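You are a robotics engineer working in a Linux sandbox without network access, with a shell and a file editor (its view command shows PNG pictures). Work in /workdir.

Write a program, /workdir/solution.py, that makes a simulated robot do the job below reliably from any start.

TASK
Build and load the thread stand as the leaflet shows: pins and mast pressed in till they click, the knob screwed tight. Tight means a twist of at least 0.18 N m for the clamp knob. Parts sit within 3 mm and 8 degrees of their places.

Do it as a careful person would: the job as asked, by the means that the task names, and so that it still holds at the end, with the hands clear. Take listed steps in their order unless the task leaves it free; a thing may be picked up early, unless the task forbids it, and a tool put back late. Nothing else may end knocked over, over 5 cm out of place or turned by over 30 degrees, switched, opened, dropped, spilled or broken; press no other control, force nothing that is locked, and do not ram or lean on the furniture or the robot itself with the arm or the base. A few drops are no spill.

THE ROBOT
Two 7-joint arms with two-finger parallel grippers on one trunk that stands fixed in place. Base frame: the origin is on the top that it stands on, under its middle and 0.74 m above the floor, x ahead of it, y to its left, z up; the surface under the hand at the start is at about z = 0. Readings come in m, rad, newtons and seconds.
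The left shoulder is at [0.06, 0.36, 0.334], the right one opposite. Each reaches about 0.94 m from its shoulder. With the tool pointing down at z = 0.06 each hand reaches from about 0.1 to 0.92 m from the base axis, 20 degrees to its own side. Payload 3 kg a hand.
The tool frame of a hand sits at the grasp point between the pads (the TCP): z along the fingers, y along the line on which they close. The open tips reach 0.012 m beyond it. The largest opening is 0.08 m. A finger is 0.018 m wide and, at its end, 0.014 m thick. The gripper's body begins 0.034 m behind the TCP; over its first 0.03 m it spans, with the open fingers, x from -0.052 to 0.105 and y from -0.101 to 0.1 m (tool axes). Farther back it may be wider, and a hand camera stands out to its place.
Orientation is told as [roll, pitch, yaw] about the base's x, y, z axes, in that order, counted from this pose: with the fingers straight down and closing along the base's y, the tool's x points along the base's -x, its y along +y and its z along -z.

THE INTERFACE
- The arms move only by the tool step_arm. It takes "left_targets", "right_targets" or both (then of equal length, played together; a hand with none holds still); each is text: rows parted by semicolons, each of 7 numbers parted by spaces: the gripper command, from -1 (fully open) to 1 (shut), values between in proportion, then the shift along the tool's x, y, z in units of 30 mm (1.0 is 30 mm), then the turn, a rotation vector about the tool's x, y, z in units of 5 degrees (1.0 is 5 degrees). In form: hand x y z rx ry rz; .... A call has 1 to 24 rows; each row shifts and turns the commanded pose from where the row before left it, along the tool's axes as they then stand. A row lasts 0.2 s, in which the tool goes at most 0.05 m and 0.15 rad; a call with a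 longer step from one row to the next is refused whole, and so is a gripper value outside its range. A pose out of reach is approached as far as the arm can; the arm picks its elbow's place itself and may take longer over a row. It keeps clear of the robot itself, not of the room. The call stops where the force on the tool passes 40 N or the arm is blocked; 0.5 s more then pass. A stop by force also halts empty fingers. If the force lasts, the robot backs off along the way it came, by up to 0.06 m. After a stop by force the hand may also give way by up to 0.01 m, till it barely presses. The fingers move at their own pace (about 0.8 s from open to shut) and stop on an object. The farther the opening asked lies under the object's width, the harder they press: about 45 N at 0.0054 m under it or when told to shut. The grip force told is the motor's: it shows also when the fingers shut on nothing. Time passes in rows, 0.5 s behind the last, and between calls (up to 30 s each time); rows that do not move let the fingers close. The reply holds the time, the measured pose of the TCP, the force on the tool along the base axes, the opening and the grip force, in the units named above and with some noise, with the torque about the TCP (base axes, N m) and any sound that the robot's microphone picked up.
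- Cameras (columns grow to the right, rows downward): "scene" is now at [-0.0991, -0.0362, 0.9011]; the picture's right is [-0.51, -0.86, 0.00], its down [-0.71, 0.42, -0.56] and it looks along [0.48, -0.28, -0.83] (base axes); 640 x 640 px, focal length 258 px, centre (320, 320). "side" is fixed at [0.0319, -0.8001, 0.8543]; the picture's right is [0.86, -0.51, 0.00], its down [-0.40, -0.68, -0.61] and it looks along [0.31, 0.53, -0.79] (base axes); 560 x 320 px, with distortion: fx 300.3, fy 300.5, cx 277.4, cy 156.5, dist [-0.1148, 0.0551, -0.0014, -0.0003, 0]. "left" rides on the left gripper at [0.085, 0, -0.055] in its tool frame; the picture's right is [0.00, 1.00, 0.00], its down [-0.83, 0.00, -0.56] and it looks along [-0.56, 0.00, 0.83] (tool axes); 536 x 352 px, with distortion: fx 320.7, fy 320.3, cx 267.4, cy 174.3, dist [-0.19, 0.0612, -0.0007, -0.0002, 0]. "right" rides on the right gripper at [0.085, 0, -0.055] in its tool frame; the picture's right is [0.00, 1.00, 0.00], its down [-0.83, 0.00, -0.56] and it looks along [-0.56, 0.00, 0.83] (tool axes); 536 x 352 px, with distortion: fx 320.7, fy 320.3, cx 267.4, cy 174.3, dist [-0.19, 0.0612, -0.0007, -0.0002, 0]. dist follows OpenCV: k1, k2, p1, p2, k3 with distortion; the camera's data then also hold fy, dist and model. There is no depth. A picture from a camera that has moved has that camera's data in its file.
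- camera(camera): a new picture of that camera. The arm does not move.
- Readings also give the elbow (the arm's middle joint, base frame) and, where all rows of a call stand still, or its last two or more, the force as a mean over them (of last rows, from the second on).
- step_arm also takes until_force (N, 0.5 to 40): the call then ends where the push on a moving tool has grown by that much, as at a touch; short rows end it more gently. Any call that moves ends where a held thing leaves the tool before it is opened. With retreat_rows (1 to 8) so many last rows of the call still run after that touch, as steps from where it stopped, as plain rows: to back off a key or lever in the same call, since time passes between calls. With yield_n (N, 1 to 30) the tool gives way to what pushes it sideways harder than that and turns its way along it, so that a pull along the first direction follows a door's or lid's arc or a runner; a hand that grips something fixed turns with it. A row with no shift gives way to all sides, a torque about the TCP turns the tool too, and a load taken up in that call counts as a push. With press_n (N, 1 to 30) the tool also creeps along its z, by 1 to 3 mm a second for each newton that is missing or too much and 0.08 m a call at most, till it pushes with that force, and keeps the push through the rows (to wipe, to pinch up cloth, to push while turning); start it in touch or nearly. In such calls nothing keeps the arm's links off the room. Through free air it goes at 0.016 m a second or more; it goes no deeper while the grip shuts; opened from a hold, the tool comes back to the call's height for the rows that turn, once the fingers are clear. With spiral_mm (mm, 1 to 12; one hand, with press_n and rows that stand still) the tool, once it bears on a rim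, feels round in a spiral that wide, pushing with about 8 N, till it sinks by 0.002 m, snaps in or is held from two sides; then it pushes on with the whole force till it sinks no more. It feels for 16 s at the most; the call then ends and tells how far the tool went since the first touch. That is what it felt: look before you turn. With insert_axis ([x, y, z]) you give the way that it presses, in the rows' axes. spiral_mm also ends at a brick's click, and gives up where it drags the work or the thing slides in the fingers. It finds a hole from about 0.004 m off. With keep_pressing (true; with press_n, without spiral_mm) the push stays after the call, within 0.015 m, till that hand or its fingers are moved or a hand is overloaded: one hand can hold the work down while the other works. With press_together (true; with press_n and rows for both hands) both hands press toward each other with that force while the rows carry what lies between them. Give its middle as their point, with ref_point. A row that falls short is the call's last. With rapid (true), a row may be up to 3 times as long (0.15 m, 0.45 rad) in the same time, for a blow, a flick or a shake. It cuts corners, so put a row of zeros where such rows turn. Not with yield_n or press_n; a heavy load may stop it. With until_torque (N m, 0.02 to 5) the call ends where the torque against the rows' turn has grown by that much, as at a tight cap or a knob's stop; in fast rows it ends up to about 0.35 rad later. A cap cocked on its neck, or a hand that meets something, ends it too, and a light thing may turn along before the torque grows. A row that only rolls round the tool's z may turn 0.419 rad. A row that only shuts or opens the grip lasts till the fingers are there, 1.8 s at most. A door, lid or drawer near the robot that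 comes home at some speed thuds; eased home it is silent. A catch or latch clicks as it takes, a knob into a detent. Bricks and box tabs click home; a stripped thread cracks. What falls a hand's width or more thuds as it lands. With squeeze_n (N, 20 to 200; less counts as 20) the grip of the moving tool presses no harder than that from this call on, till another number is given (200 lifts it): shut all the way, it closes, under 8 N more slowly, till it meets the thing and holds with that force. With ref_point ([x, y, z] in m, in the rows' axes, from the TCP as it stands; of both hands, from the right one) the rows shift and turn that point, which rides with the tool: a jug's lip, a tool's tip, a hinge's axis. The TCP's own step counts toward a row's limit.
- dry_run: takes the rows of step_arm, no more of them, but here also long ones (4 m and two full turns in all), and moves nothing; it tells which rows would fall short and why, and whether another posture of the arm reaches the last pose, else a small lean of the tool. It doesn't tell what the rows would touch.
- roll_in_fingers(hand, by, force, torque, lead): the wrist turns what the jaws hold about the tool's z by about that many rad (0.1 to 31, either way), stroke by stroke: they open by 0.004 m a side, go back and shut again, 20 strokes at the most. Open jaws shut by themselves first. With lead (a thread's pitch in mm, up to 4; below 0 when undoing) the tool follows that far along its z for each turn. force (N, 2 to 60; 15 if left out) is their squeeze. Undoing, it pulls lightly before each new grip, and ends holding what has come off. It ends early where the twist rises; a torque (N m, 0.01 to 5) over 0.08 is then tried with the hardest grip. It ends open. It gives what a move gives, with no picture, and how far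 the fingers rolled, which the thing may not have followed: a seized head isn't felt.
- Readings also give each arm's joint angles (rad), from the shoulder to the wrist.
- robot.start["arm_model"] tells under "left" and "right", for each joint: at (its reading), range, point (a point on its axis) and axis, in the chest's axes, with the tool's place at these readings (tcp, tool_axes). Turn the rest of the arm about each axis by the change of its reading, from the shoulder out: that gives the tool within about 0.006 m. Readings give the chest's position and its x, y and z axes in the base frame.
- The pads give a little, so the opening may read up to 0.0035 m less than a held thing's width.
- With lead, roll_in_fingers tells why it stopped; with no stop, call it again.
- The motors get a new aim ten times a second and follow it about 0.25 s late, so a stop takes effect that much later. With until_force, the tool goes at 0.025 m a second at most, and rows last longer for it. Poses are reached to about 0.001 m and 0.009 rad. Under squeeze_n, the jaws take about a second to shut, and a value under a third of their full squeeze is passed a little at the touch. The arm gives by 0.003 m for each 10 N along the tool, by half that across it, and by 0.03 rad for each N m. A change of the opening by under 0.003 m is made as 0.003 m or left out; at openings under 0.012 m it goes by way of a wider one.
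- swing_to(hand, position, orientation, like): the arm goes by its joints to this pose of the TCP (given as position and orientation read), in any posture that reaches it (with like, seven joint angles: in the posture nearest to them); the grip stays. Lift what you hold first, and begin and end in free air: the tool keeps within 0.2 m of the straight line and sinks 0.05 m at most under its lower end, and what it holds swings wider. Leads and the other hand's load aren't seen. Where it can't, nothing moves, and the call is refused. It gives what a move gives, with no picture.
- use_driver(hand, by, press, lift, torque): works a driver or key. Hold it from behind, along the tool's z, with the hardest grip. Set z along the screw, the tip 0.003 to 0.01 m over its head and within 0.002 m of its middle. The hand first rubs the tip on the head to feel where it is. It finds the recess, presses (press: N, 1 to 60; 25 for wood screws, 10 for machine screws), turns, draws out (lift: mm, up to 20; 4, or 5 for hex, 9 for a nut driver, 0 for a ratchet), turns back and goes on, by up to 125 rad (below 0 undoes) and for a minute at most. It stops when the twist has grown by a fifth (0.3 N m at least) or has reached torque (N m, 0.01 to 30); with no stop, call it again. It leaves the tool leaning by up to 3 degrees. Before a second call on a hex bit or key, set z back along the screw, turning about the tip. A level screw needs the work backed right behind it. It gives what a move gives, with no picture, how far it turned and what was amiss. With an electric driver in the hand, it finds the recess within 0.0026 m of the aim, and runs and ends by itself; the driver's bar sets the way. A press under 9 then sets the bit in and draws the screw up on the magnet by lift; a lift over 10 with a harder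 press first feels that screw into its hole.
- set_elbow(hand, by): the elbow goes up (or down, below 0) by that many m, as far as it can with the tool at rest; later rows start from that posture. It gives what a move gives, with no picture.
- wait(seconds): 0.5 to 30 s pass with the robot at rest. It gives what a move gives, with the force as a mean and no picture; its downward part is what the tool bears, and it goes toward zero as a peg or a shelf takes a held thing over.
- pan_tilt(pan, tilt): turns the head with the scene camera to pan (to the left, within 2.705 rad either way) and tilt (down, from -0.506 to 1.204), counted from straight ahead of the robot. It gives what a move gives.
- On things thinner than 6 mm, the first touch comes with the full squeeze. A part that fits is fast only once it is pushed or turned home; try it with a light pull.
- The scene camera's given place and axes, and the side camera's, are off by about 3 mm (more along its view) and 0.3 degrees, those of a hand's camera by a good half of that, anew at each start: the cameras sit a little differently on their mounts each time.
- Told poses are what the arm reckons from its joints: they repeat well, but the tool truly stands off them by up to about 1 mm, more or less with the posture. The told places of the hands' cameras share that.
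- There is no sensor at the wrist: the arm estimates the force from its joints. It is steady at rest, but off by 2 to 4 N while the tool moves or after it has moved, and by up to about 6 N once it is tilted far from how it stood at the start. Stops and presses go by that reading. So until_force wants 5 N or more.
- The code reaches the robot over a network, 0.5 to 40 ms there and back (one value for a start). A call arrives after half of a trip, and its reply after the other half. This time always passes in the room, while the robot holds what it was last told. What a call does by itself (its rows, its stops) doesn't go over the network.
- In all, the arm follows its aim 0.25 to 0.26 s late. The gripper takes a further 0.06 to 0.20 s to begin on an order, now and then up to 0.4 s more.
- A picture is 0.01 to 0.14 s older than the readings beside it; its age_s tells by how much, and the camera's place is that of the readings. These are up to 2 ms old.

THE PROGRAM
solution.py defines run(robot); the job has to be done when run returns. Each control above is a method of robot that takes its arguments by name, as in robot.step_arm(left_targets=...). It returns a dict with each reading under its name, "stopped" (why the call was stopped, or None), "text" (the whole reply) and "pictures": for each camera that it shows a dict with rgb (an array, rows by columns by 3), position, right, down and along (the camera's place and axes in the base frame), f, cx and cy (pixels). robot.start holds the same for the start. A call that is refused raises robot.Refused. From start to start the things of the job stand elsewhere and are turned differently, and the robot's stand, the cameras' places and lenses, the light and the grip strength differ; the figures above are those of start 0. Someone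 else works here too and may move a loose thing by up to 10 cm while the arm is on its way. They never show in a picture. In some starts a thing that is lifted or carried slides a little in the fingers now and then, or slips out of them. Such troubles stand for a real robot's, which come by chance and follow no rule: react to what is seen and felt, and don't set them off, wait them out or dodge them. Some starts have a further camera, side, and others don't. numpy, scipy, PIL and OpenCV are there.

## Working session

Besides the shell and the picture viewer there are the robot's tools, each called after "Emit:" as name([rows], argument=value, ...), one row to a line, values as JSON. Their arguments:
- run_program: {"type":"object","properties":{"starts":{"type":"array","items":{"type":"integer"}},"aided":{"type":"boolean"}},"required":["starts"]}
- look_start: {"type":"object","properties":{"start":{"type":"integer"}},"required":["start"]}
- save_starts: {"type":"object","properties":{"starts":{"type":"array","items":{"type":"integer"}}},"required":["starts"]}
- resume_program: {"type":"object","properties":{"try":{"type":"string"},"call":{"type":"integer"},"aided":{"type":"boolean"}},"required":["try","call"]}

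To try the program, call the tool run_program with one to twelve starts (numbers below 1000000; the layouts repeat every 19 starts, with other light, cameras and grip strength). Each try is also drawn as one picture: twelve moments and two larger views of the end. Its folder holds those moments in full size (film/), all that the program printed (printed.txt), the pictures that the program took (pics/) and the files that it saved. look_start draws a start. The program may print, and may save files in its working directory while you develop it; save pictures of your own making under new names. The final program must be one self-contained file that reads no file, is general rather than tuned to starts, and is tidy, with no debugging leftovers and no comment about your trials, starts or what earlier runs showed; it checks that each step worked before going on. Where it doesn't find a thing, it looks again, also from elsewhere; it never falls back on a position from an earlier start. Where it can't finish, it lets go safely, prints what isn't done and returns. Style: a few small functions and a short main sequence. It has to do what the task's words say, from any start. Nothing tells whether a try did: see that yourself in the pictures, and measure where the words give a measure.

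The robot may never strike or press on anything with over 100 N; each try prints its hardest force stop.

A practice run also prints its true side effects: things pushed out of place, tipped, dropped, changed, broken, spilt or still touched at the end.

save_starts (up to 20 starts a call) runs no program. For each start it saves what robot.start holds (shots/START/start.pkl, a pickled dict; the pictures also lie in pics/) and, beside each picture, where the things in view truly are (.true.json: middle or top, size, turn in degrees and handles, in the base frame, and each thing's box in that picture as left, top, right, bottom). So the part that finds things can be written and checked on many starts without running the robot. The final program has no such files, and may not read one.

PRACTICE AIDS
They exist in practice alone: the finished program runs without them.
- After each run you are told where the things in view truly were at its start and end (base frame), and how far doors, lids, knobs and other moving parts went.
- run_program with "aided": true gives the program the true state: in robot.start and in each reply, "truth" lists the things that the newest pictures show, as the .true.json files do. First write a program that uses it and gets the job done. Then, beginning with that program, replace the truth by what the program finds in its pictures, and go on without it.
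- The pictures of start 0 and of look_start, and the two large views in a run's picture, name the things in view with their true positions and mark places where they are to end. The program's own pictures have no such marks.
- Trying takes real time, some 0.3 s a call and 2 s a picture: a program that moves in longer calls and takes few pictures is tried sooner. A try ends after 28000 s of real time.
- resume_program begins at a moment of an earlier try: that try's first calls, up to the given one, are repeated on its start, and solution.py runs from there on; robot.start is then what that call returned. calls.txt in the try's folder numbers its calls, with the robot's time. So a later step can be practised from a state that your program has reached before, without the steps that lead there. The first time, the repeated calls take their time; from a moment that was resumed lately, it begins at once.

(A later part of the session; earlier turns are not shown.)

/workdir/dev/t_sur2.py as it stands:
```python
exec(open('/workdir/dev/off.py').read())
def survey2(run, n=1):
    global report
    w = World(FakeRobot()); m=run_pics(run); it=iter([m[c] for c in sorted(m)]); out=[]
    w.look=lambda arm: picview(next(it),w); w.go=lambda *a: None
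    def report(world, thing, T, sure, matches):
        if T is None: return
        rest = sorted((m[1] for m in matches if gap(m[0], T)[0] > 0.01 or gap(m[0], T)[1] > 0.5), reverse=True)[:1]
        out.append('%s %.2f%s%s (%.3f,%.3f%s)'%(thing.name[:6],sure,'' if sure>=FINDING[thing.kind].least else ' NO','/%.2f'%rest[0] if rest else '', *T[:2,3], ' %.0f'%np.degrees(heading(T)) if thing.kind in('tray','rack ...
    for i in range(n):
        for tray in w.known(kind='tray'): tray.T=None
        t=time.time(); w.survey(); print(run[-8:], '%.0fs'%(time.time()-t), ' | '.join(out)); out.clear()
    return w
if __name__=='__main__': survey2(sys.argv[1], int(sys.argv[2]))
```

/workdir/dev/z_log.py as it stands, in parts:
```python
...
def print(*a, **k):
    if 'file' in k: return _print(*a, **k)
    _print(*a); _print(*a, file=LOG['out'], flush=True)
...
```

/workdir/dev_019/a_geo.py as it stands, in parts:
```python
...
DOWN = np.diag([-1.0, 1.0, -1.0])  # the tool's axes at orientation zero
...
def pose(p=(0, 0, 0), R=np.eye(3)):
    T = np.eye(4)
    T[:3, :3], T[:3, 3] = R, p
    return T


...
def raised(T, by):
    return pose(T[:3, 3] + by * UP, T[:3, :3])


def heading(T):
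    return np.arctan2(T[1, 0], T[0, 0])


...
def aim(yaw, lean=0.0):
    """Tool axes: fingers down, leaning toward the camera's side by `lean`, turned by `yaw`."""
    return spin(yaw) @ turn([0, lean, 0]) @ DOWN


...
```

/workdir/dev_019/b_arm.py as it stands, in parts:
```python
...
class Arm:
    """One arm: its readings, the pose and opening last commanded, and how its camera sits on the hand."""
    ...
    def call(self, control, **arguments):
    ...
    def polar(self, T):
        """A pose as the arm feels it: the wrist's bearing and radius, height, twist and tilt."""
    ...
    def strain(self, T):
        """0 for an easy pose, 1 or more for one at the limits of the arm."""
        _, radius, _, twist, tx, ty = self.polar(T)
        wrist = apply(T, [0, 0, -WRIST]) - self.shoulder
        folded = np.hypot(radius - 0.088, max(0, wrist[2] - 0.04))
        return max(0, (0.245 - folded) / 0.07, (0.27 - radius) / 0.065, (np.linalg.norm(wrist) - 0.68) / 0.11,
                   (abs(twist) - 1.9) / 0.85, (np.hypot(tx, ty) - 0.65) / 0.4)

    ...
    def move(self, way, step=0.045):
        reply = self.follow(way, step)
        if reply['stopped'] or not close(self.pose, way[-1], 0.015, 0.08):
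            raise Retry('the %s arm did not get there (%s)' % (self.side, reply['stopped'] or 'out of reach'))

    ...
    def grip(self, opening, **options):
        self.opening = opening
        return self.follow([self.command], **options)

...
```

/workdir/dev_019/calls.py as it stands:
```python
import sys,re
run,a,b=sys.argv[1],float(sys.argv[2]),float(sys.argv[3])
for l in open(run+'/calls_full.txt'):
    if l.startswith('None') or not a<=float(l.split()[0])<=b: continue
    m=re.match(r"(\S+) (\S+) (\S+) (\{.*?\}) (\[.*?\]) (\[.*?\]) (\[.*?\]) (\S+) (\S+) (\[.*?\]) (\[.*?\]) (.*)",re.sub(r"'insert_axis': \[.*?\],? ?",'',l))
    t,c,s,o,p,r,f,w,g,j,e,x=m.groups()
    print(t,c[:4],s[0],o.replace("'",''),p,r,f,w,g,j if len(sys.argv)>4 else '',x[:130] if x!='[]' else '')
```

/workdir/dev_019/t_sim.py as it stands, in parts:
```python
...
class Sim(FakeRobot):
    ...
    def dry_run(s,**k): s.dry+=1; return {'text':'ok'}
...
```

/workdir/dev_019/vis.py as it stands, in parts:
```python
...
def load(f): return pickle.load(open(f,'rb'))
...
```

```bash
cd /workdir
cat dev/a_geo.py dev/b_arm.py > solution.py; cat >> solution.py <<'E'

def note(*a): print(*a)
def log_call(*a): pass
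def run(robot):
    print(robot.start['text'])
    r=dict(robot.start)
    arm=Arm(robot,r,'right')
    print(arm.polar(arm.pose).round(3), arm.strain(arm.pose), [np.round(x,2).tolist() for x in robot.start['arm_model']['right']['range']])
    for name,d in dict(up=(0,0,.03),down=(0,0,-.02),px=(.03,0,0),mx=(-.03,0,0),py=(0,.03,0),my=(0,-.03,0),zero=(0,0,0)).items():
        rows=arm.rows([pose(arm.pose[:3,3]+d,arm.pose[:3,:3])],2,3)
        print(name, robot.dry_run(right_targets=';'.join(t for t,_ in rows))['text'][:300])
E
grep -v ' see ' runs/017_start170/log.txt | grep -n -B6 -A3 -m1 'finds no free way' | cut -c1-250; python3 dev/calls.py runs/017_start170 0 5000 j | tail -4
```

```text
60-[ 498] dry right right hand would fall short: row 21, 22, 23, 24 (row 21: the arm would meet the other arm; short by 0.025 m and 0.0 rad; no clear posture reaches the 
61-[ 498] dry right right hand would fall short: row 20, 21, 22 (row 20: the arm would meet the other arm; short by 0.045 m and 0.0 rad; no clear posture reaches the last
62-[ 498] dry right right hand would fall short: row 17, 18, 19, 20 (row 17: the arm would meet the other arm; short by 0.032 m and 0.035 rad; no clear posture reaches th
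63-[ 532] slid 0.001
64-[ 540] down [-1.0469, 0.1199, -0.1007] steps [[2.8,-1.0,1.8],[0.3,-0.2,-0.5],[0.3,-0.6,0.3],[-0.1,0.6,-0.6]]
65-[ 540] down [-1.0469, 0.1199, -0.1007]
66:mast: the right arm finds no free way
67-[ 542] RETRY
68-[ 542] views 0
69-mast: the right arm finds no free way
535.9 step r {until_force: 6} [0.1303, 0.0212, 0.1798] [0.003, 0.197, -2.688] [-0.9, -0.9, 0.7] 0.0441 17.4 [-0.595, 0.553, 1.925, 2.74, -1.056, 0.798, -1.4] 
540.0 step r {until_force: 6} [0.1294, 0.0207, 0.1033] [0.003, 0.197, -2.688] [-2.0, -2.4, 5.5] 0.0441 17.3 [-0.079, 0.295, 1.34, 2.724, -1.162, 0.469, -1.276] ["stopped in row 17 (right hand): the force on the tool changed by as much as was asked; the commanded pose now lies on the row's 
540.9 step r {} [0.1294, 0.0207, 0.1032] [0.003, 0.197, -2.688] [-2.0, -0.9, 2.1] 0.0722 0.0 [-0.079, 0.295, 1.34, 2.724, -1.162, 0.469, -1.276] 
542.2 step r {} [0.1299, 0.0206, 0.1635] [0.003, 0.197, -2.688] [0.0, -0.2, 0.6] 0.0722 0.0 [-0.571, 0.468, 1.881, 2.749, -1.049, 0.703, -1.398] 
```

Emit:
resume_program(try="019_start1012", call=185)

```text
start 1012: the program ran to its end; ended at 307 s after 7 calls; force stops 0; side effects: none; picture: runs/022_start1012/film.png
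truly, at the start (base frame, m): thread stand base middle [0.262, 0.005, 0.019], turned -92.0 degrees; cone holder middle [0.235, 0.236, 0.019], turned -90.0 degrees; red thread cone middle [0.325, 0.324, 0.052], turned -90.0 degrees; cone holder middle [0.325, 0.236, 0.019], turned -90.0 degrees; cream thread cone middle [0.415, 0.324, 0.052], turned -90.0 degrees; cone holder middle [0.395, 0.073, 0.015], turned 130.0 degrees; blue thread cone middle [0.235, 0.324, 0.052], turned -90.0 degrees; thread guide middle [0.303, -0.351, 0.013], turned 6.0 degrees; spool pin middle [0.23, -0.205, 0.05], turned -90.0 degrees; spool pin middle [0.29, -0.205, 0.05], turned -90.0 degrees; spool pin middle [0.35, -0.205, 0.05], turned -90.0 degrees; guide mast middle [0.42, -0.205, 0.115], turned -90.0 degrees; clamp knob middle [0.43, -0.295, 0.013], turned -90.0 degrees; thread stand leaflet middle [0.591, -0.055, 0.133], turned -90.0 degrees; yellow t-shirt middle [0.509, 0.54, 0.002], its own corners (two of the hem, then the upper outer ends) [[0.326, 0.675, 0.002], [0.327, 0.406, 0.005], [0.596, 0.331, 0.003], [0.596, 0.749, 0.003]], the middle of its top edge [0.67, 0.54, 0.002], 100% lying open; cone tray middle [0.325, 0.28, 0.006], turned -90.0 degrees
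truly, at the end (base frame, m): thread stand base middle [0.262, 0.005, 0.019], turned -92.0 degrees; cone holder middle [0.333, 0.244, 0.019], turned -79.0 degrees; red thread cone middle [0.325, 0.324, 0.052], turned -90.0 degrees; cone holder middle [0.243, 0.006, 0.039], turned -77.0 degrees; cream thread cone middle [0.415, 0.324, 0.052], turned -90.0 degrees; cone holder middle [0.245, 0.09, 0.039], turned 159.0 degrees; blue thread cone middle [0.235, 0.324, 0.052], turned -90.0 degrees; thread guide middle [0.303, -0.351, 0.013], turned 6.0 degrees; spool pin middle [0.245, 0.091, 0.058], turned -61.0 degrees; spool pin middle [0.242, 0.005, 0.058], turned -62.0 degrees; spool pin middle [0.24, -0.08, 0.058], turned -90.0 degrees; guide mast middle [0.42, -0.205, 0.115], turned -90.0 degrees; clamp knob middle [0.43, -0.295, 0.013], turned -90.0 degrees; cone tray middle [0.325, 0.28, 0.006], turned -90.0 degrees; yellow t-shirt middle [0.509, 0.54, 0.002], its own corners (two of the hem, then the upper outer ends) [[0.326, 0.675, 0.002], [0.327, 0.406, 0.005], [0.596, 0.331, 0.003], [0.596, 0.749, 0.003]], the middle of its top edge [0.67, 0.54, 0.002], 100% lying open
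time: 306.7
left_position: [0.1919, 0.8217, 0.363]
left_orientation: [0.002, -0.007, 1.292]
left_force: [-0.5, -0.6, 0.6]
left_wrist_torque: [0.38, -0.22, -0.05]
left_gripper_width: 0.0317
left_gripper_force: 0.0
left_joint angles: [-1.072, -0.234, -0.206, 2.244, -0.056, 1.121, 0.044]
left_elbow: [0.048, 0.373, 0.6596]
right_position: [0.2338, 0.2343, 0.1708]
right_orientation: [0.0, 0.4, -2.351]
right_force: [1.4, -0.9, -1.3]
right_wrist_torque: [0.08, -0.01, -0.03]
right_gripper_width: 0.0455
right_gripper_force: 0.1
right_joint angles: [0.951, 0.36, 0.321, 2.15, -0.808, 0.391, -1.983]
right_elbow: [0.1458, -0.1949, 0.6019]
right hand out of reach, approached as far as the arm can: row 5 (row 5: the arm would meet the other arm; short by 0.011 m and 0.0 rad)
right joints allow a turn about the tool's z of: [0.0, -1.745]
chest position: [-0.0, -0.0001, 0.3339]
chest axes: [[1.0, 0.0, 0.0], [0.0, 1.0, 0.0], [0.0, 0.0, 1.0]]
head pan, tilt: [-0.075, 1.052]
[1.357 0.549 0.171 1.79  0.    0.4  ] 0 [[-2.86, 2.86], [-1.73, 1.73], [-2.86, 2.86], [0.1, 3.04], [-2.86, 2.86], [-0.58, 3.12], [-3.65, 2.08]]
up right hand would fall short: row 1 (row 1: the arm would meet the other arm; short by 0.03 m and 0.0 rad; no clear posture reaches the last pose from here; it does with the tool turned by [0.175, 0.175, 0.105] rad about the base axes)
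down every row is in reach
px every row is in reach
mx right hand would fall short: row 1 (row 1: the arm would meet the other arm; short by 0.03 m and 0.0 rad; no clear posture reaches the last pose from here; it does with the tool turned by [0.175, 0.175, 0.105] rad about the base axes)
py right hand would fall short: row 1 (row 1: the arm would meet the other arm; short by 0.03 m and 0.0 rad; no clear posture reaches the last pose from here; it does with the tool turned by [0.175, 0.175, 0.105] rad about the base axes)
my every row is in reach
zero every row is in reach
```

```bash
cd /workdir
for s in 1006 1009; do grep -B3 -A1 roll runs/019_start$s/calls.txt | awk '{printf "%s %s %s | ",$1,$2,substr($4,1,4)}'; echo; ls runs/019_start$s/pics | grep png | sort -n | tail -2; done; python3 dev/calls.py runs/020_start1010 494 660 j
cat dev/a_geo.py dev/b_arm.py > solution.py; cat >> solution.py <<'E'

def note(*a): print(*a)
def log_call(*a): pass
def run(robot):
    r=dict(robot.start); side='right' if abs(r['right_position'][1])<.5 else 'left'
    arm=Arm(robot,r,side); arm.opening=0.05; xy=arm.pose[:2,3]
    def show(tag,text=''):
        t={x['name']:x for x in robot.camera(camera=side)['truth']}
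        print(tag, r[side+'_position'], r[side+'_orientation'], r[side+'_force'], r[side+'_gripper_width'], [(n[-5:],t[n]['yaw'],t[n]['centre']) for n in ('thread guide','guide mast','clamp knob') if n in t], [l for l in text.split('\n') if l.startswith(('stop','fingers','heard'))])
    show('start')
    for turns in range(2,16,2):
        text=arm.call('roll_in_fingers', hand=side, by=4*np.pi, lead=1.0, torque=.3)['text']; arm.command=arm.pose; show('roll',text)
        if 'torque asked' in text: break
        arm.move([pose([*xy, .224+.019+.001*max(0,6-turns)], aim(heading(arm.pose @ pose(R=DOWN))))], 0.005); show('move')
    arm.grip(.05); show('open')
    arm.move([raised(arm.command,.06)],.02); show('up')
E
```

```text
424 604.2 step | 425 611.1 step | 426 612.1 step | 427 654.4 roll | 428 655.6 step | 429 707.8 roll | 430 709.1 step | 431 761.0 roll | 432 762.2 step | 433 785.3 roll | 434 786.2 step | 
458_right.png
479_right.png
454 637.7 step | 455 644.2 step | 456 645.2 step | 457 687.5 roll | 458 688.7 step | 459 742.0 roll | 460 743.2 step | 461 796.3 roll | 462 797.5 step | 463 820.4 roll | 464 821.3 step | 
489_right.png
510_right.png
494.1 step r {until_force: 6} [0.1871, -0.1279, 0.2568] [-0.002, 0.0, 1.77] [0.0, 0.6, -1.4] 0.0287 31.0 [0.527, -1.023, 0.611, 2.986, 0.565, 1.15, -1.145] 
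495.0 step r {until_force: 6} [0.1858, -0.1289, 0.2508] [-0.002, 0.0, 1.77] [0.0, -0.5, -0.9] 0.0287 30.8 [0.536, -1.018, 0.62, 3.0, 0.576, 1.133, -1.145] 
496.1 step r {until_force: 6} [0.1863, -0.129, 0.2452] [-0.002, 0.0, 1.77] [-0.4, -1.4, 1.0] 0.0283 31.0 [0.538, -1.004, 0.627, 3.009, 0.583, 1.112, -1.145] ["stopped in row 2 (right hand): the force on the tool changed by as much as was asked; the commanded pose now lies on the row's l
537.4 roll r {hand: right, by: 12.566370614359172, lead: 1.0, torque: 0.3} [0.1862, -0.1289, 0.2424] [0.004, -0.002, -1.377] [0.1, -0.4, -0.9] 0.0444 0.0 [0.325, -1.161, 0.852, 2.985, 0.805, 1.262, 1.827] ['fingers rolled: 12.566', 'strokes: 5']
538.7 step r {} [0.1863, -0.129, 0.2477] [-0.002, 0.004, -1.377] [0.4, -0.8, -1.0] 0.0504 0.1 [0.298, -1.183, 0.85, 2.974, 0.812, 1.299, 1.806] 
588.7 roll r {hand: right, by: 12.566370614359172, lead: 1.0, torque: 0.3} [0.1861, -0.128, 0.2452] [0.004, -0.009, -1.385] [-0.5, -0.6, -0.8] 0.0444 0.0 [0.321, -1.157, 0.848, 2.974, 0.792, 1.271, 1.84] ['fingers rolled: 12.566', 'strokes: 5']
589.9 step r {} [0.1863, -0.1281, 0.2452] [0.0, 0.002, -1.384] [0.1, -0.7, -0.7] 0.0504 0.0 [0.297, -1.183, 0.864, 2.976, 0.824, 1.293, 1.812] 
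649.7 roll r {hand: right, by: 12.566370614359172, lead: 1.0, torque: 0.3} [0.186, -0.1284, 0.2425] [0.0, -0.004, -0.78] [0.3, -0.7, -0.7] 0.0437 0.1 [0.529, -1.002, 0.648, 3.009, 0.599, 1.108, 1.398] ['fingers rolled: 12.217', 'strokes: 6', 'stopped: the twist at the wrist rose to the torque asked for']
650.7 step r {} [0.186, -0.1284, 0.2424] [0.0, -0.004, -0.78] [0.3, -0.6, -0.6] 0.0497 0.1 [0.529, -1.002, 0.648, 3.009, 0.599, 1.108, 1.398] 
652.1 step r {} [0.1864, -0.1286, 0.3028] [0.0, -0.004, -0.78] [-0.3, -0.8, -1.4] 0.0497 0.0 [0.494, -1.087, 0.548, 2.899, 0.496, 1.299, 1.407] 
657.6 step r {} [0.2927, -0.7507, 0.3593] [0.002, 0.002, -1.239] [0.0, -0.1, -1.5] 0.0497 0.1 [-0.468, -0.347, -0.52, 2.32, -0.187, 1.134, 0.358] 
659.1 step r {} [0.1908, -0.8226, 0.3597] [0.002, -0.002, -1.297] [-0.6, -0.7, -0.6] 0.0497 0.2 [-0.559, -0.291, -0.684, 2.241, -0.201, 1.133, 0.161] 
```

Emit:
resume_program(try="019_start1009", call=456, aided=true)

```text
start 1009: the program ran to its end; ended at 823 s after 19 calls; force stops 0; side effects: none; picture: runs/023_start1009/film.png
truly, at the start (base frame, m): thread stand base middle [0.332, -0.049, 0.019], turned -37.0 degrees; cone holder middle [0.237, 0.191, 0.019], turned -93.0 degrees; red thread cone middle [0.331, 0.275, 0.052], turned -93.0 degrees; cone holder middle [0.327, 0.187, 0.019], turned -93.0 degrees; cream thread cone middle [0.421, 0.271, 0.052], turned -93.0 degrees; cone holder middle [0.417, 0.183, 0.019], turned -93.0 degrees; blue thread cone middle [0.241, 0.279, 0.052], turned -93.0 degrees; thread guide middle [0.293, -0.362, 0.019], turned 20.0 degrees; spool pin middle [0.244, -0.272, 0.05], turned -90.0 degrees; spool pin middle [0.304, -0.272, 0.05], turned -90.0 degrees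; spool pin middle [0.364, -0.273, 0.05], turned -90.0 degrees; guide mast middle [0.434, -0.273, 0.115], turned -90.0 degrees; clamp knob middle [0.443, -0.363, 0.013], turned -90.0 degrees; thread stand leaflet middle [0.6, -0.081, 0.133], turned -89.0 degrees; pin tray middle [0.339, -0.317, 0.013], turned -90.0 degrees; cone tray middle [0.329, 0.231, 0.006], turned -93.0 degrees
truly, at the end (base frame, m): thread stand base middle [0.332, -0.049, 0.019], turned -37.0 degrees; cone holder middle [0.389, -0.116, 0.039], turned -54.0 degrees; red thread cone middle [0.252, -0.015, 0.077], turned -115.0 degrees; cone holder middle [0.252, -0.014, 0.039], turned -179.0 degrees; cream thread cone middle [0.319, -0.065, 0.077], turned -115.0 degrees; cone holder middle [0.321, -0.064, 0.039], turned -114.0 degrees; blue thread cone middle [0.389, -0.116, 0.077], turned -115.0 degrees; thread guide middle [0.343, -0.04, 0.218], turned -31.0 degrees; spool pin middle [0.252, -0.014, 0.058], turned -67.0 degrees; spool pin middle [0.32, -0.064, 0.058], turned -52.0 degrees; spool pin middle [0.389, -0.115, 0.058], turned 23.0 degrees; guide mast middle [0.358, -0.014, 0.123], turned -36.0 degrees; clamp knob middle [0.358, -0.014, 0.233], turned -5.0 degrees; thread stand leaflet middle [0.6, -0.081, 0.133], turned -89.0 degrees; cone tray middle [0.329, 0.231, 0.006], turned -93.0 degrees; pin tray middle [0.339, -0.317, 0.013], turned -90.0 degrees
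start [0.3587, -0.0146, 0.2465] [0.002, -0.011, 1.718] [-0.9, 0.5, 3.0] 0.0293 [('guide', -37.0, [0.341, -0.038, 0.218]), (' mast', -36.0, [0.358, -0.014, 0.123]), (' knob', 7.0, [0.358, -0.014, 0.239])] []
roll [0.3582, -0.0132, 0.2431] [0.0, 0.014, -1.43] [-0.8, 0.0, 0.8] 0.0453 [('guide', -37.0, [0.341, -0.038, 0.218]), (' mast', -36.0, [0.358, -0.014, 0.123]), (' knob', 8.0, [0.358, -0.014, 0.237])] ['stops so far: 1', 'fingers rolled: 12.566']
move [0.3582, -0.0141, 0.2472] [0.005, -0.002, -1.429] [-0.1, -0.1, 0.6] 0.0504 [('guide', -37.0, [0.341, -0.038, 0.218]), (' mast', -36.0, [0.358, -0.014, 0.123]), (' knob', 8.0, [0.358, -0.014, 0.237])] []
roll [0.3584, -0.013, 0.2446] [-0.002, -0.007, -1.442] [-0.2, 1.1, 1.8] 0.0453 [('guide', -31.0, [0.343, -0.04, 0.218]), (' mast', -36.0, [0.358, -0.014, 0.123]), (' knob', 5.0, [0.358, -0.014, 0.235])] ['stops so far: 1', 'fingers rolled: 12.566']
move [0.3586, -0.0142, 0.2446] [0.0, 0.002, -1.442] [0.0, 1.1, 2.0] 0.0504 [('guide', -31.0, [0.343, -0.04, 0.218]), (' mast', -36.0, [0.358, -0.014, 0.123]), (' knob', 5.0, [0.358, -0.014, 0.235])] []
roll [0.3585, -0.0131, 0.2419] [-0.002, 0.002, -1.449] [0.0, 1.2, 1.6] 0.0453 [('guide', -31.0, [0.343, -0.04, 0.218]), (' mast', -36.0, [0.358, -0.014, 0.123]), (' knob', 5.0, [0.358, -0.014, 0.233])] ['stops so far: 1', 'fingers rolled: 12.566']
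move [0.3582, -0.0142, 0.243] [-0.002, 0.002, -1.449] [0.9, 1.4, 0.4] 0.0504 [('guide', -31.0, [0.343, -0.04, 0.218]), (' mast', -36.0, [0.358, -0.014, 0.123]), (' knob', 5.0, [0.358, -0.014, 0.233])] []
roll [0.3582, -0.0134, 0.243] [0.0, -0.002, 1.173] [0.3, -0.3, 1.8] 0.0453 [('guide', -31.0, [0.343, -0.04, 0.218]), (' mast', -36.0, [0.358, -0.014, 0.123]), (' knob', -5.0, [0.358, -0.014, 0.233])] ['stops so far: 1', 'fingers rolled: 0.384', 'stopped: the twist at the wrist rose to the torque asked for']
open [0.3582, -0.0134, 0.243] [0.0, -0.002, 1.173] [0.3, -0.3, 1.8] 0.0504 [('guide', -31.0, [0.343, -0.04, 0.218]), (' mast', -36.0, [0.358, -0.014, 0.123]), (' knob', -5.0, [0.358, -0.014, 0.233])] []
up [0.3579, -0.0139, 0.3027] [0.0, -0.002, 1.175] [0.5, 0.4, -0.2] 0.0504 [('guide', -31.0, [0.343, -0.04, 0.218]), (' mast', -36.0, [0.358, -0.014, 0.123]), (' knob', -5.0, [0.358, -0.014, 0.233])] []
```

Emit:
resume_program(try="019_start1006", call=426, aided=true)

```text
start 1006: the program ran to its end; ended at 790 s after 19 calls; force stops 0; side effects: none; picture: runs/024_start1006/film.png
truly, at the start (base frame, m): thread stand base middle [0.214, -0.006, 0.019], turned 175.0 degrees; cone holder middle [0.235, 0.186, 0.019], turned -90.0 degrees; red thread cone middle [0.325, 0.274, 0.052], turned -90.0 degrees; cone holder middle [0.325, 0.186, 0.019], turned -90.0 degrees; cream thread cone middle [0.415, 0.274, 0.052], turned -90.0 degrees; cone holder middle [0.426, 0.059, 0.015], turned -69.0 degrees; blue thread cone middle [0.24, 0.282, 0.052], turned 92.0 degrees; thread guide middle [0.29, -0.328, 0.019], turned 180.0 degrees; spool pin middle [0.23, -0.255, 0.05], turned -90.0 degrees; spool pin middle [0.29, -0.255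, 0.05], turned -90.0 degrees; spool pin middle [0.35, -0.255, 0.05], turned -90.0 degrees; guide mast middle [0.42, -0.255, 0.115], turned -90.0 degrees; clamp knob middle [0.43, -0.345, 0.013], turned -90.0 degrees; thread stand leaflet middle [0.596, -0.019, 0.133], turned -91.0 degrees; pin tray middle [0.325, -0.3, 0.013], turned -90.0 degrees; cone tray middle [0.325, 0.23, 0.006], turned -90.0 degrees
truly, at the end (base frame, m): thread stand base middle [0.213, -0.007, 0.019], turned 175.0 degrees; cone holder middle [0.215, 0.013, 0.039], turned -22.0 degrees; red thread cone middle [0.3, 0.006, 0.077], turned -125.0 degrees; cone holder middle [0.13, 0.02, 0.039], turned -63.0 degrees; cream thread cone middle [0.216, 0.014, 0.077], turned -171.0 degrees; cone holder middle [0.299, 0.005, 0.039], turned -90.0 degrees; blue thread cone middle [0.129, 0.022, 0.077], turned 117.0 degrees; thread guide middle [0.211, -0.02, 0.218], turned 177.0 degrees; spool pin middle [0.3, 0.005, 0.058], turned -50.0 degrees; spool pin middle [0.215, 0.013, 0.058], turned -65.0 degrees; spool pin middle [0.13, 0.02, 0.058], turned 86.0 degrees; guide mast middle [0.21, -0.05, 0.123], turned -5.0 degrees; clamp knob middle [0.21, -0.05, 0.233], turned 11.0 degrees; pin tray middle [0.325, -0.3, 0.013], turned -90.0 degrees; cone tray middle [0.325, 0.23, 0.006], turned -90.0 degrees; thread stand leaflet middle [0.598, -0.014, 0.133], turned -91.0 degrees
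start [0.2102, -0.0509, 0.246] [0.0, -0.002, 2.019] [0.3, 2.1, -0.8] 0.0291 [('guide', 175.0, [0.213, -0.02, 0.218]), (' mast', -5.0, [0.21, -0.05, 0.123]), (' knob', 27.0, [0.21, -0.05, 0.239])] []
roll [0.2094, -0.0495, 0.2439] [0.004, 0.0, -1.126] [0.3, 0.7, -0.7] 0.0454 [('guide', 177.0, [0.211, -0.02, 0.218]), (' mast', -5.0, [0.21, -0.05, 0.123]), (' knob', 27.0, [0.21, -0.05, 0.237])] ['fingers rolled: 12.566']
move [0.2108, -0.0507, 0.2468] [-0.004, 0.003, -1.126] [2.2, 1.4, -0.9] 0.0504 [('guide', 177.0, [0.211, -0.02, 0.218]), (' mast', -5.0, [0.21, -0.05, 0.123]), (' knob', 27.0, [0.21, -0.05, 0.237])] []
roll [0.2101, -0.0503, 0.2444] [0.007, -0.002, -1.127] [1.6, 1.2, -1.1] 0.0453 [('guide', 177.0, [0.211, -0.02, 0.218]), (' mast', -5.0, [0.21, -0.05, 0.123]), (' knob', 27.0, [0.21, -0.05, 0.235])] ['fingers rolled: 12.566']
move [0.2099, -0.0514, 0.2454] [0.0, 0.004, -1.129] [1.1, -0.5, -0.8] 0.0503 [('guide', 177.0, [0.211, -0.02, 0.218]), (' mast', -5.0, [0.21, -0.05, 0.123]), (' knob', 27.0, [0.21, -0.05, 0.235])] []
roll [0.2096, -0.0506, 0.2431] [0.002, -0.002, -1.129] [0.7, 1.2, -0.7] 0.0453 [('guide', 177.0, [0.211, -0.02, 0.218]), (' mast', -5.0, [0.21, -0.05, 0.123]), (' knob', 28.0, [0.21, -0.05, 0.233])] ['fingers rolled: 12.566']
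move [0.2109, -0.0507, 0.2431] [0.0, -0.002, -1.129] [0.7, 0.0, -0.7] 0.0503 [('guide', 177.0, [0.211, -0.02, 0.218]), (' mast', -5.0, [0.21, -0.05, 0.123]), (' knob', 28.0, [0.21, -0.05, 0.233])] []
roll [0.2101, -0.0508, 0.2425] [0.0, -0.005, 2.098] [0.8, 1.5, -1.2] 0.0453 [('guide', 177.0, [0.211, -0.02, 0.218]), (' mast', -5.0, [0.21, -0.05, 0.123]), (' knob', 11.0, [0.21, -0.05, 0.233])] ['fingers rolled: 0.855', 'stopped: the twist at the wrist rose to the torque asked for']
open [0.2101, -0.0508, 0.2425] [0.0, -0.005, 2.098] [0.6, 1.7, -1.3] 0.0503 [('guide', 177.0, [0.211, -0.02, 0.218]), (' mast', -5.0, [0.21, -0.05, 0.123]), (' knob', 11.0, [0.21, -0.05, 0.233])] []
up [0.2099, -0.0508, 0.3034] [0.0, -0.005, 2.098] [-0.3, 1.0, 0.1] 0.0503 [('guide', 177.0, [0.211, -0.02, 0.218]), (' mast', -5.0, [0.21, -0.05, 0.123]), (' knob', 11.0, [0.21, -0.05, 0.233])] []
```

```bash
cd /workdir
for d in runs/01[467]_* runs/020_*; do python3 - $d <<'E'
import sys,pickle,glob,numpy as np
d=sys.argv[1]; first={}; out={}
for f in sorted(glob.glob(d+'/k*.pkl')):
    k=pickle.load(open(f,'rb'))
    for t in k['truth'] or []:
        n=t['name']
        if any(x in n for x in('leaflet','tray','base','towel','shirt')):
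            c=np.array(t['centre']); first.setdefault(n,c); m=np.linalg.norm(c-first[n])*1e3
            if m>2.5 and m>out.get(n,(0,))[0]+1.5: out[n]=(round(m),f[-7:-4])
if out: print(d[5:],out)
E
done; python3 dev/t_sur2.py runs/019_start1006 1 | cut -c1-300; cat dev/t_sim.py
```

```text
014_start121 {'pin tray': (207, '054')}
016_start136 {'thread stand base': (4, '050')}
016_start137 {'pin tray': (105, '071'), 'thread stand leaflet': (7, '071')}
tart1006 86s base 0.50/0.36 (0.213,-0.007 176) | base 0.65 (0.213,-0.007 175) | leafle 0.63/0.62 (0.501,-0.012) | tray 0.56/0.52 (0.325,-0.299 0) | tray 0.51/0.50 (0.325,0.231 -0) | rack 0.40/0.14 (0.324,-0.300 0) | mast 0.42 (0.419,-0.254) | pin 0.37/0.35 (0.229,-0.255) | pin 0.35/0.34 (0.349,-0.25
"""offline planning simulation over the true layouts; perception mocked, kinematics ideal"""
exec(open('/workdir/dev/off.py').read())
LAY=pickle.load(open('/workdir/dev/layouts.pkl','rb'))
class Sim(FakeRobot):
    def __init__(s,n): super().__init__(n); s.dry=0; s.rows=0
    def dry_run(s,**k): s.dry+=1; return {'text':'ok'}
    def step_arm(s,**k):
        side='left' if 'left_targets' in k else 'right'; arm=s.w.arms[side=='right']; T=arm.pose
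        for r in k[side+'_targets'].split(';'):
            v=np.array(r.split(),float); T=T@pose(v[1:4]*.03,turn(np.radians(v[4:]*5))); s.rows+=1
        width=(1-v[0])*.04 if v[0]<1 else s.width
        return {side+'_position':T[:3,3],side+'_orientation':Rotation.from_matrix(T[:3,:3]@DOWN).as_euler('xyz'),side+'_gripper_width':width,'stopped':None,'text':'snap' if 'press_n' in k else ''}
    def roll_in_fingers(s,**k): return {'text':'torque asked','stopped':'x'}
def simulate(n,jitter=None):
    global plan_log, fit
    r=Sim(n%19); w=r.w=World(r); items=list(LAY[n%19]); out=[]
    if jitter is not None: items=jitter(items)
    for t in w.things:
        i=[k for k,_ in items].index(t.name); t.T=items.pop(i)[1]
    w.look=lambda arm: None; w.refit=lambda *a,**k: True; fit=lambda sh,v,T,*a,**k:(T,1,None)
    def survey(*a,**k): out.append('RETRY')
    w.survey=survey
    wind=[0]; ow=Arm.winding
    def plan_log(g):
        r.width=PARTS[g.thing.kind].width
        out.append('%s%s%s %.1f%s'%(g.thing.name[:2],g.arm.side[0].upper(),'' if g.final else '*VIA',g.cost,'/%d'%len(g.thing.failed) if g.thing.failed else ''))
    t0=time.time()
    for arm in w.arms: arm.follow([raised(arm.command, max(0, 0.36 - arm.command[2, 3]))])
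    ok=all(fit_part(w,*st) for st in STEPS); w.park()
    print(n,'OK' if ok else 'FAIL','%.0fs rows %d dry %d'%(time.time()-t0,r.rows,r.dry),' '.join(out),flush=True)
if __name__=='__main__':
    for n in sys.argv[1:]: simulate(int(n))
```

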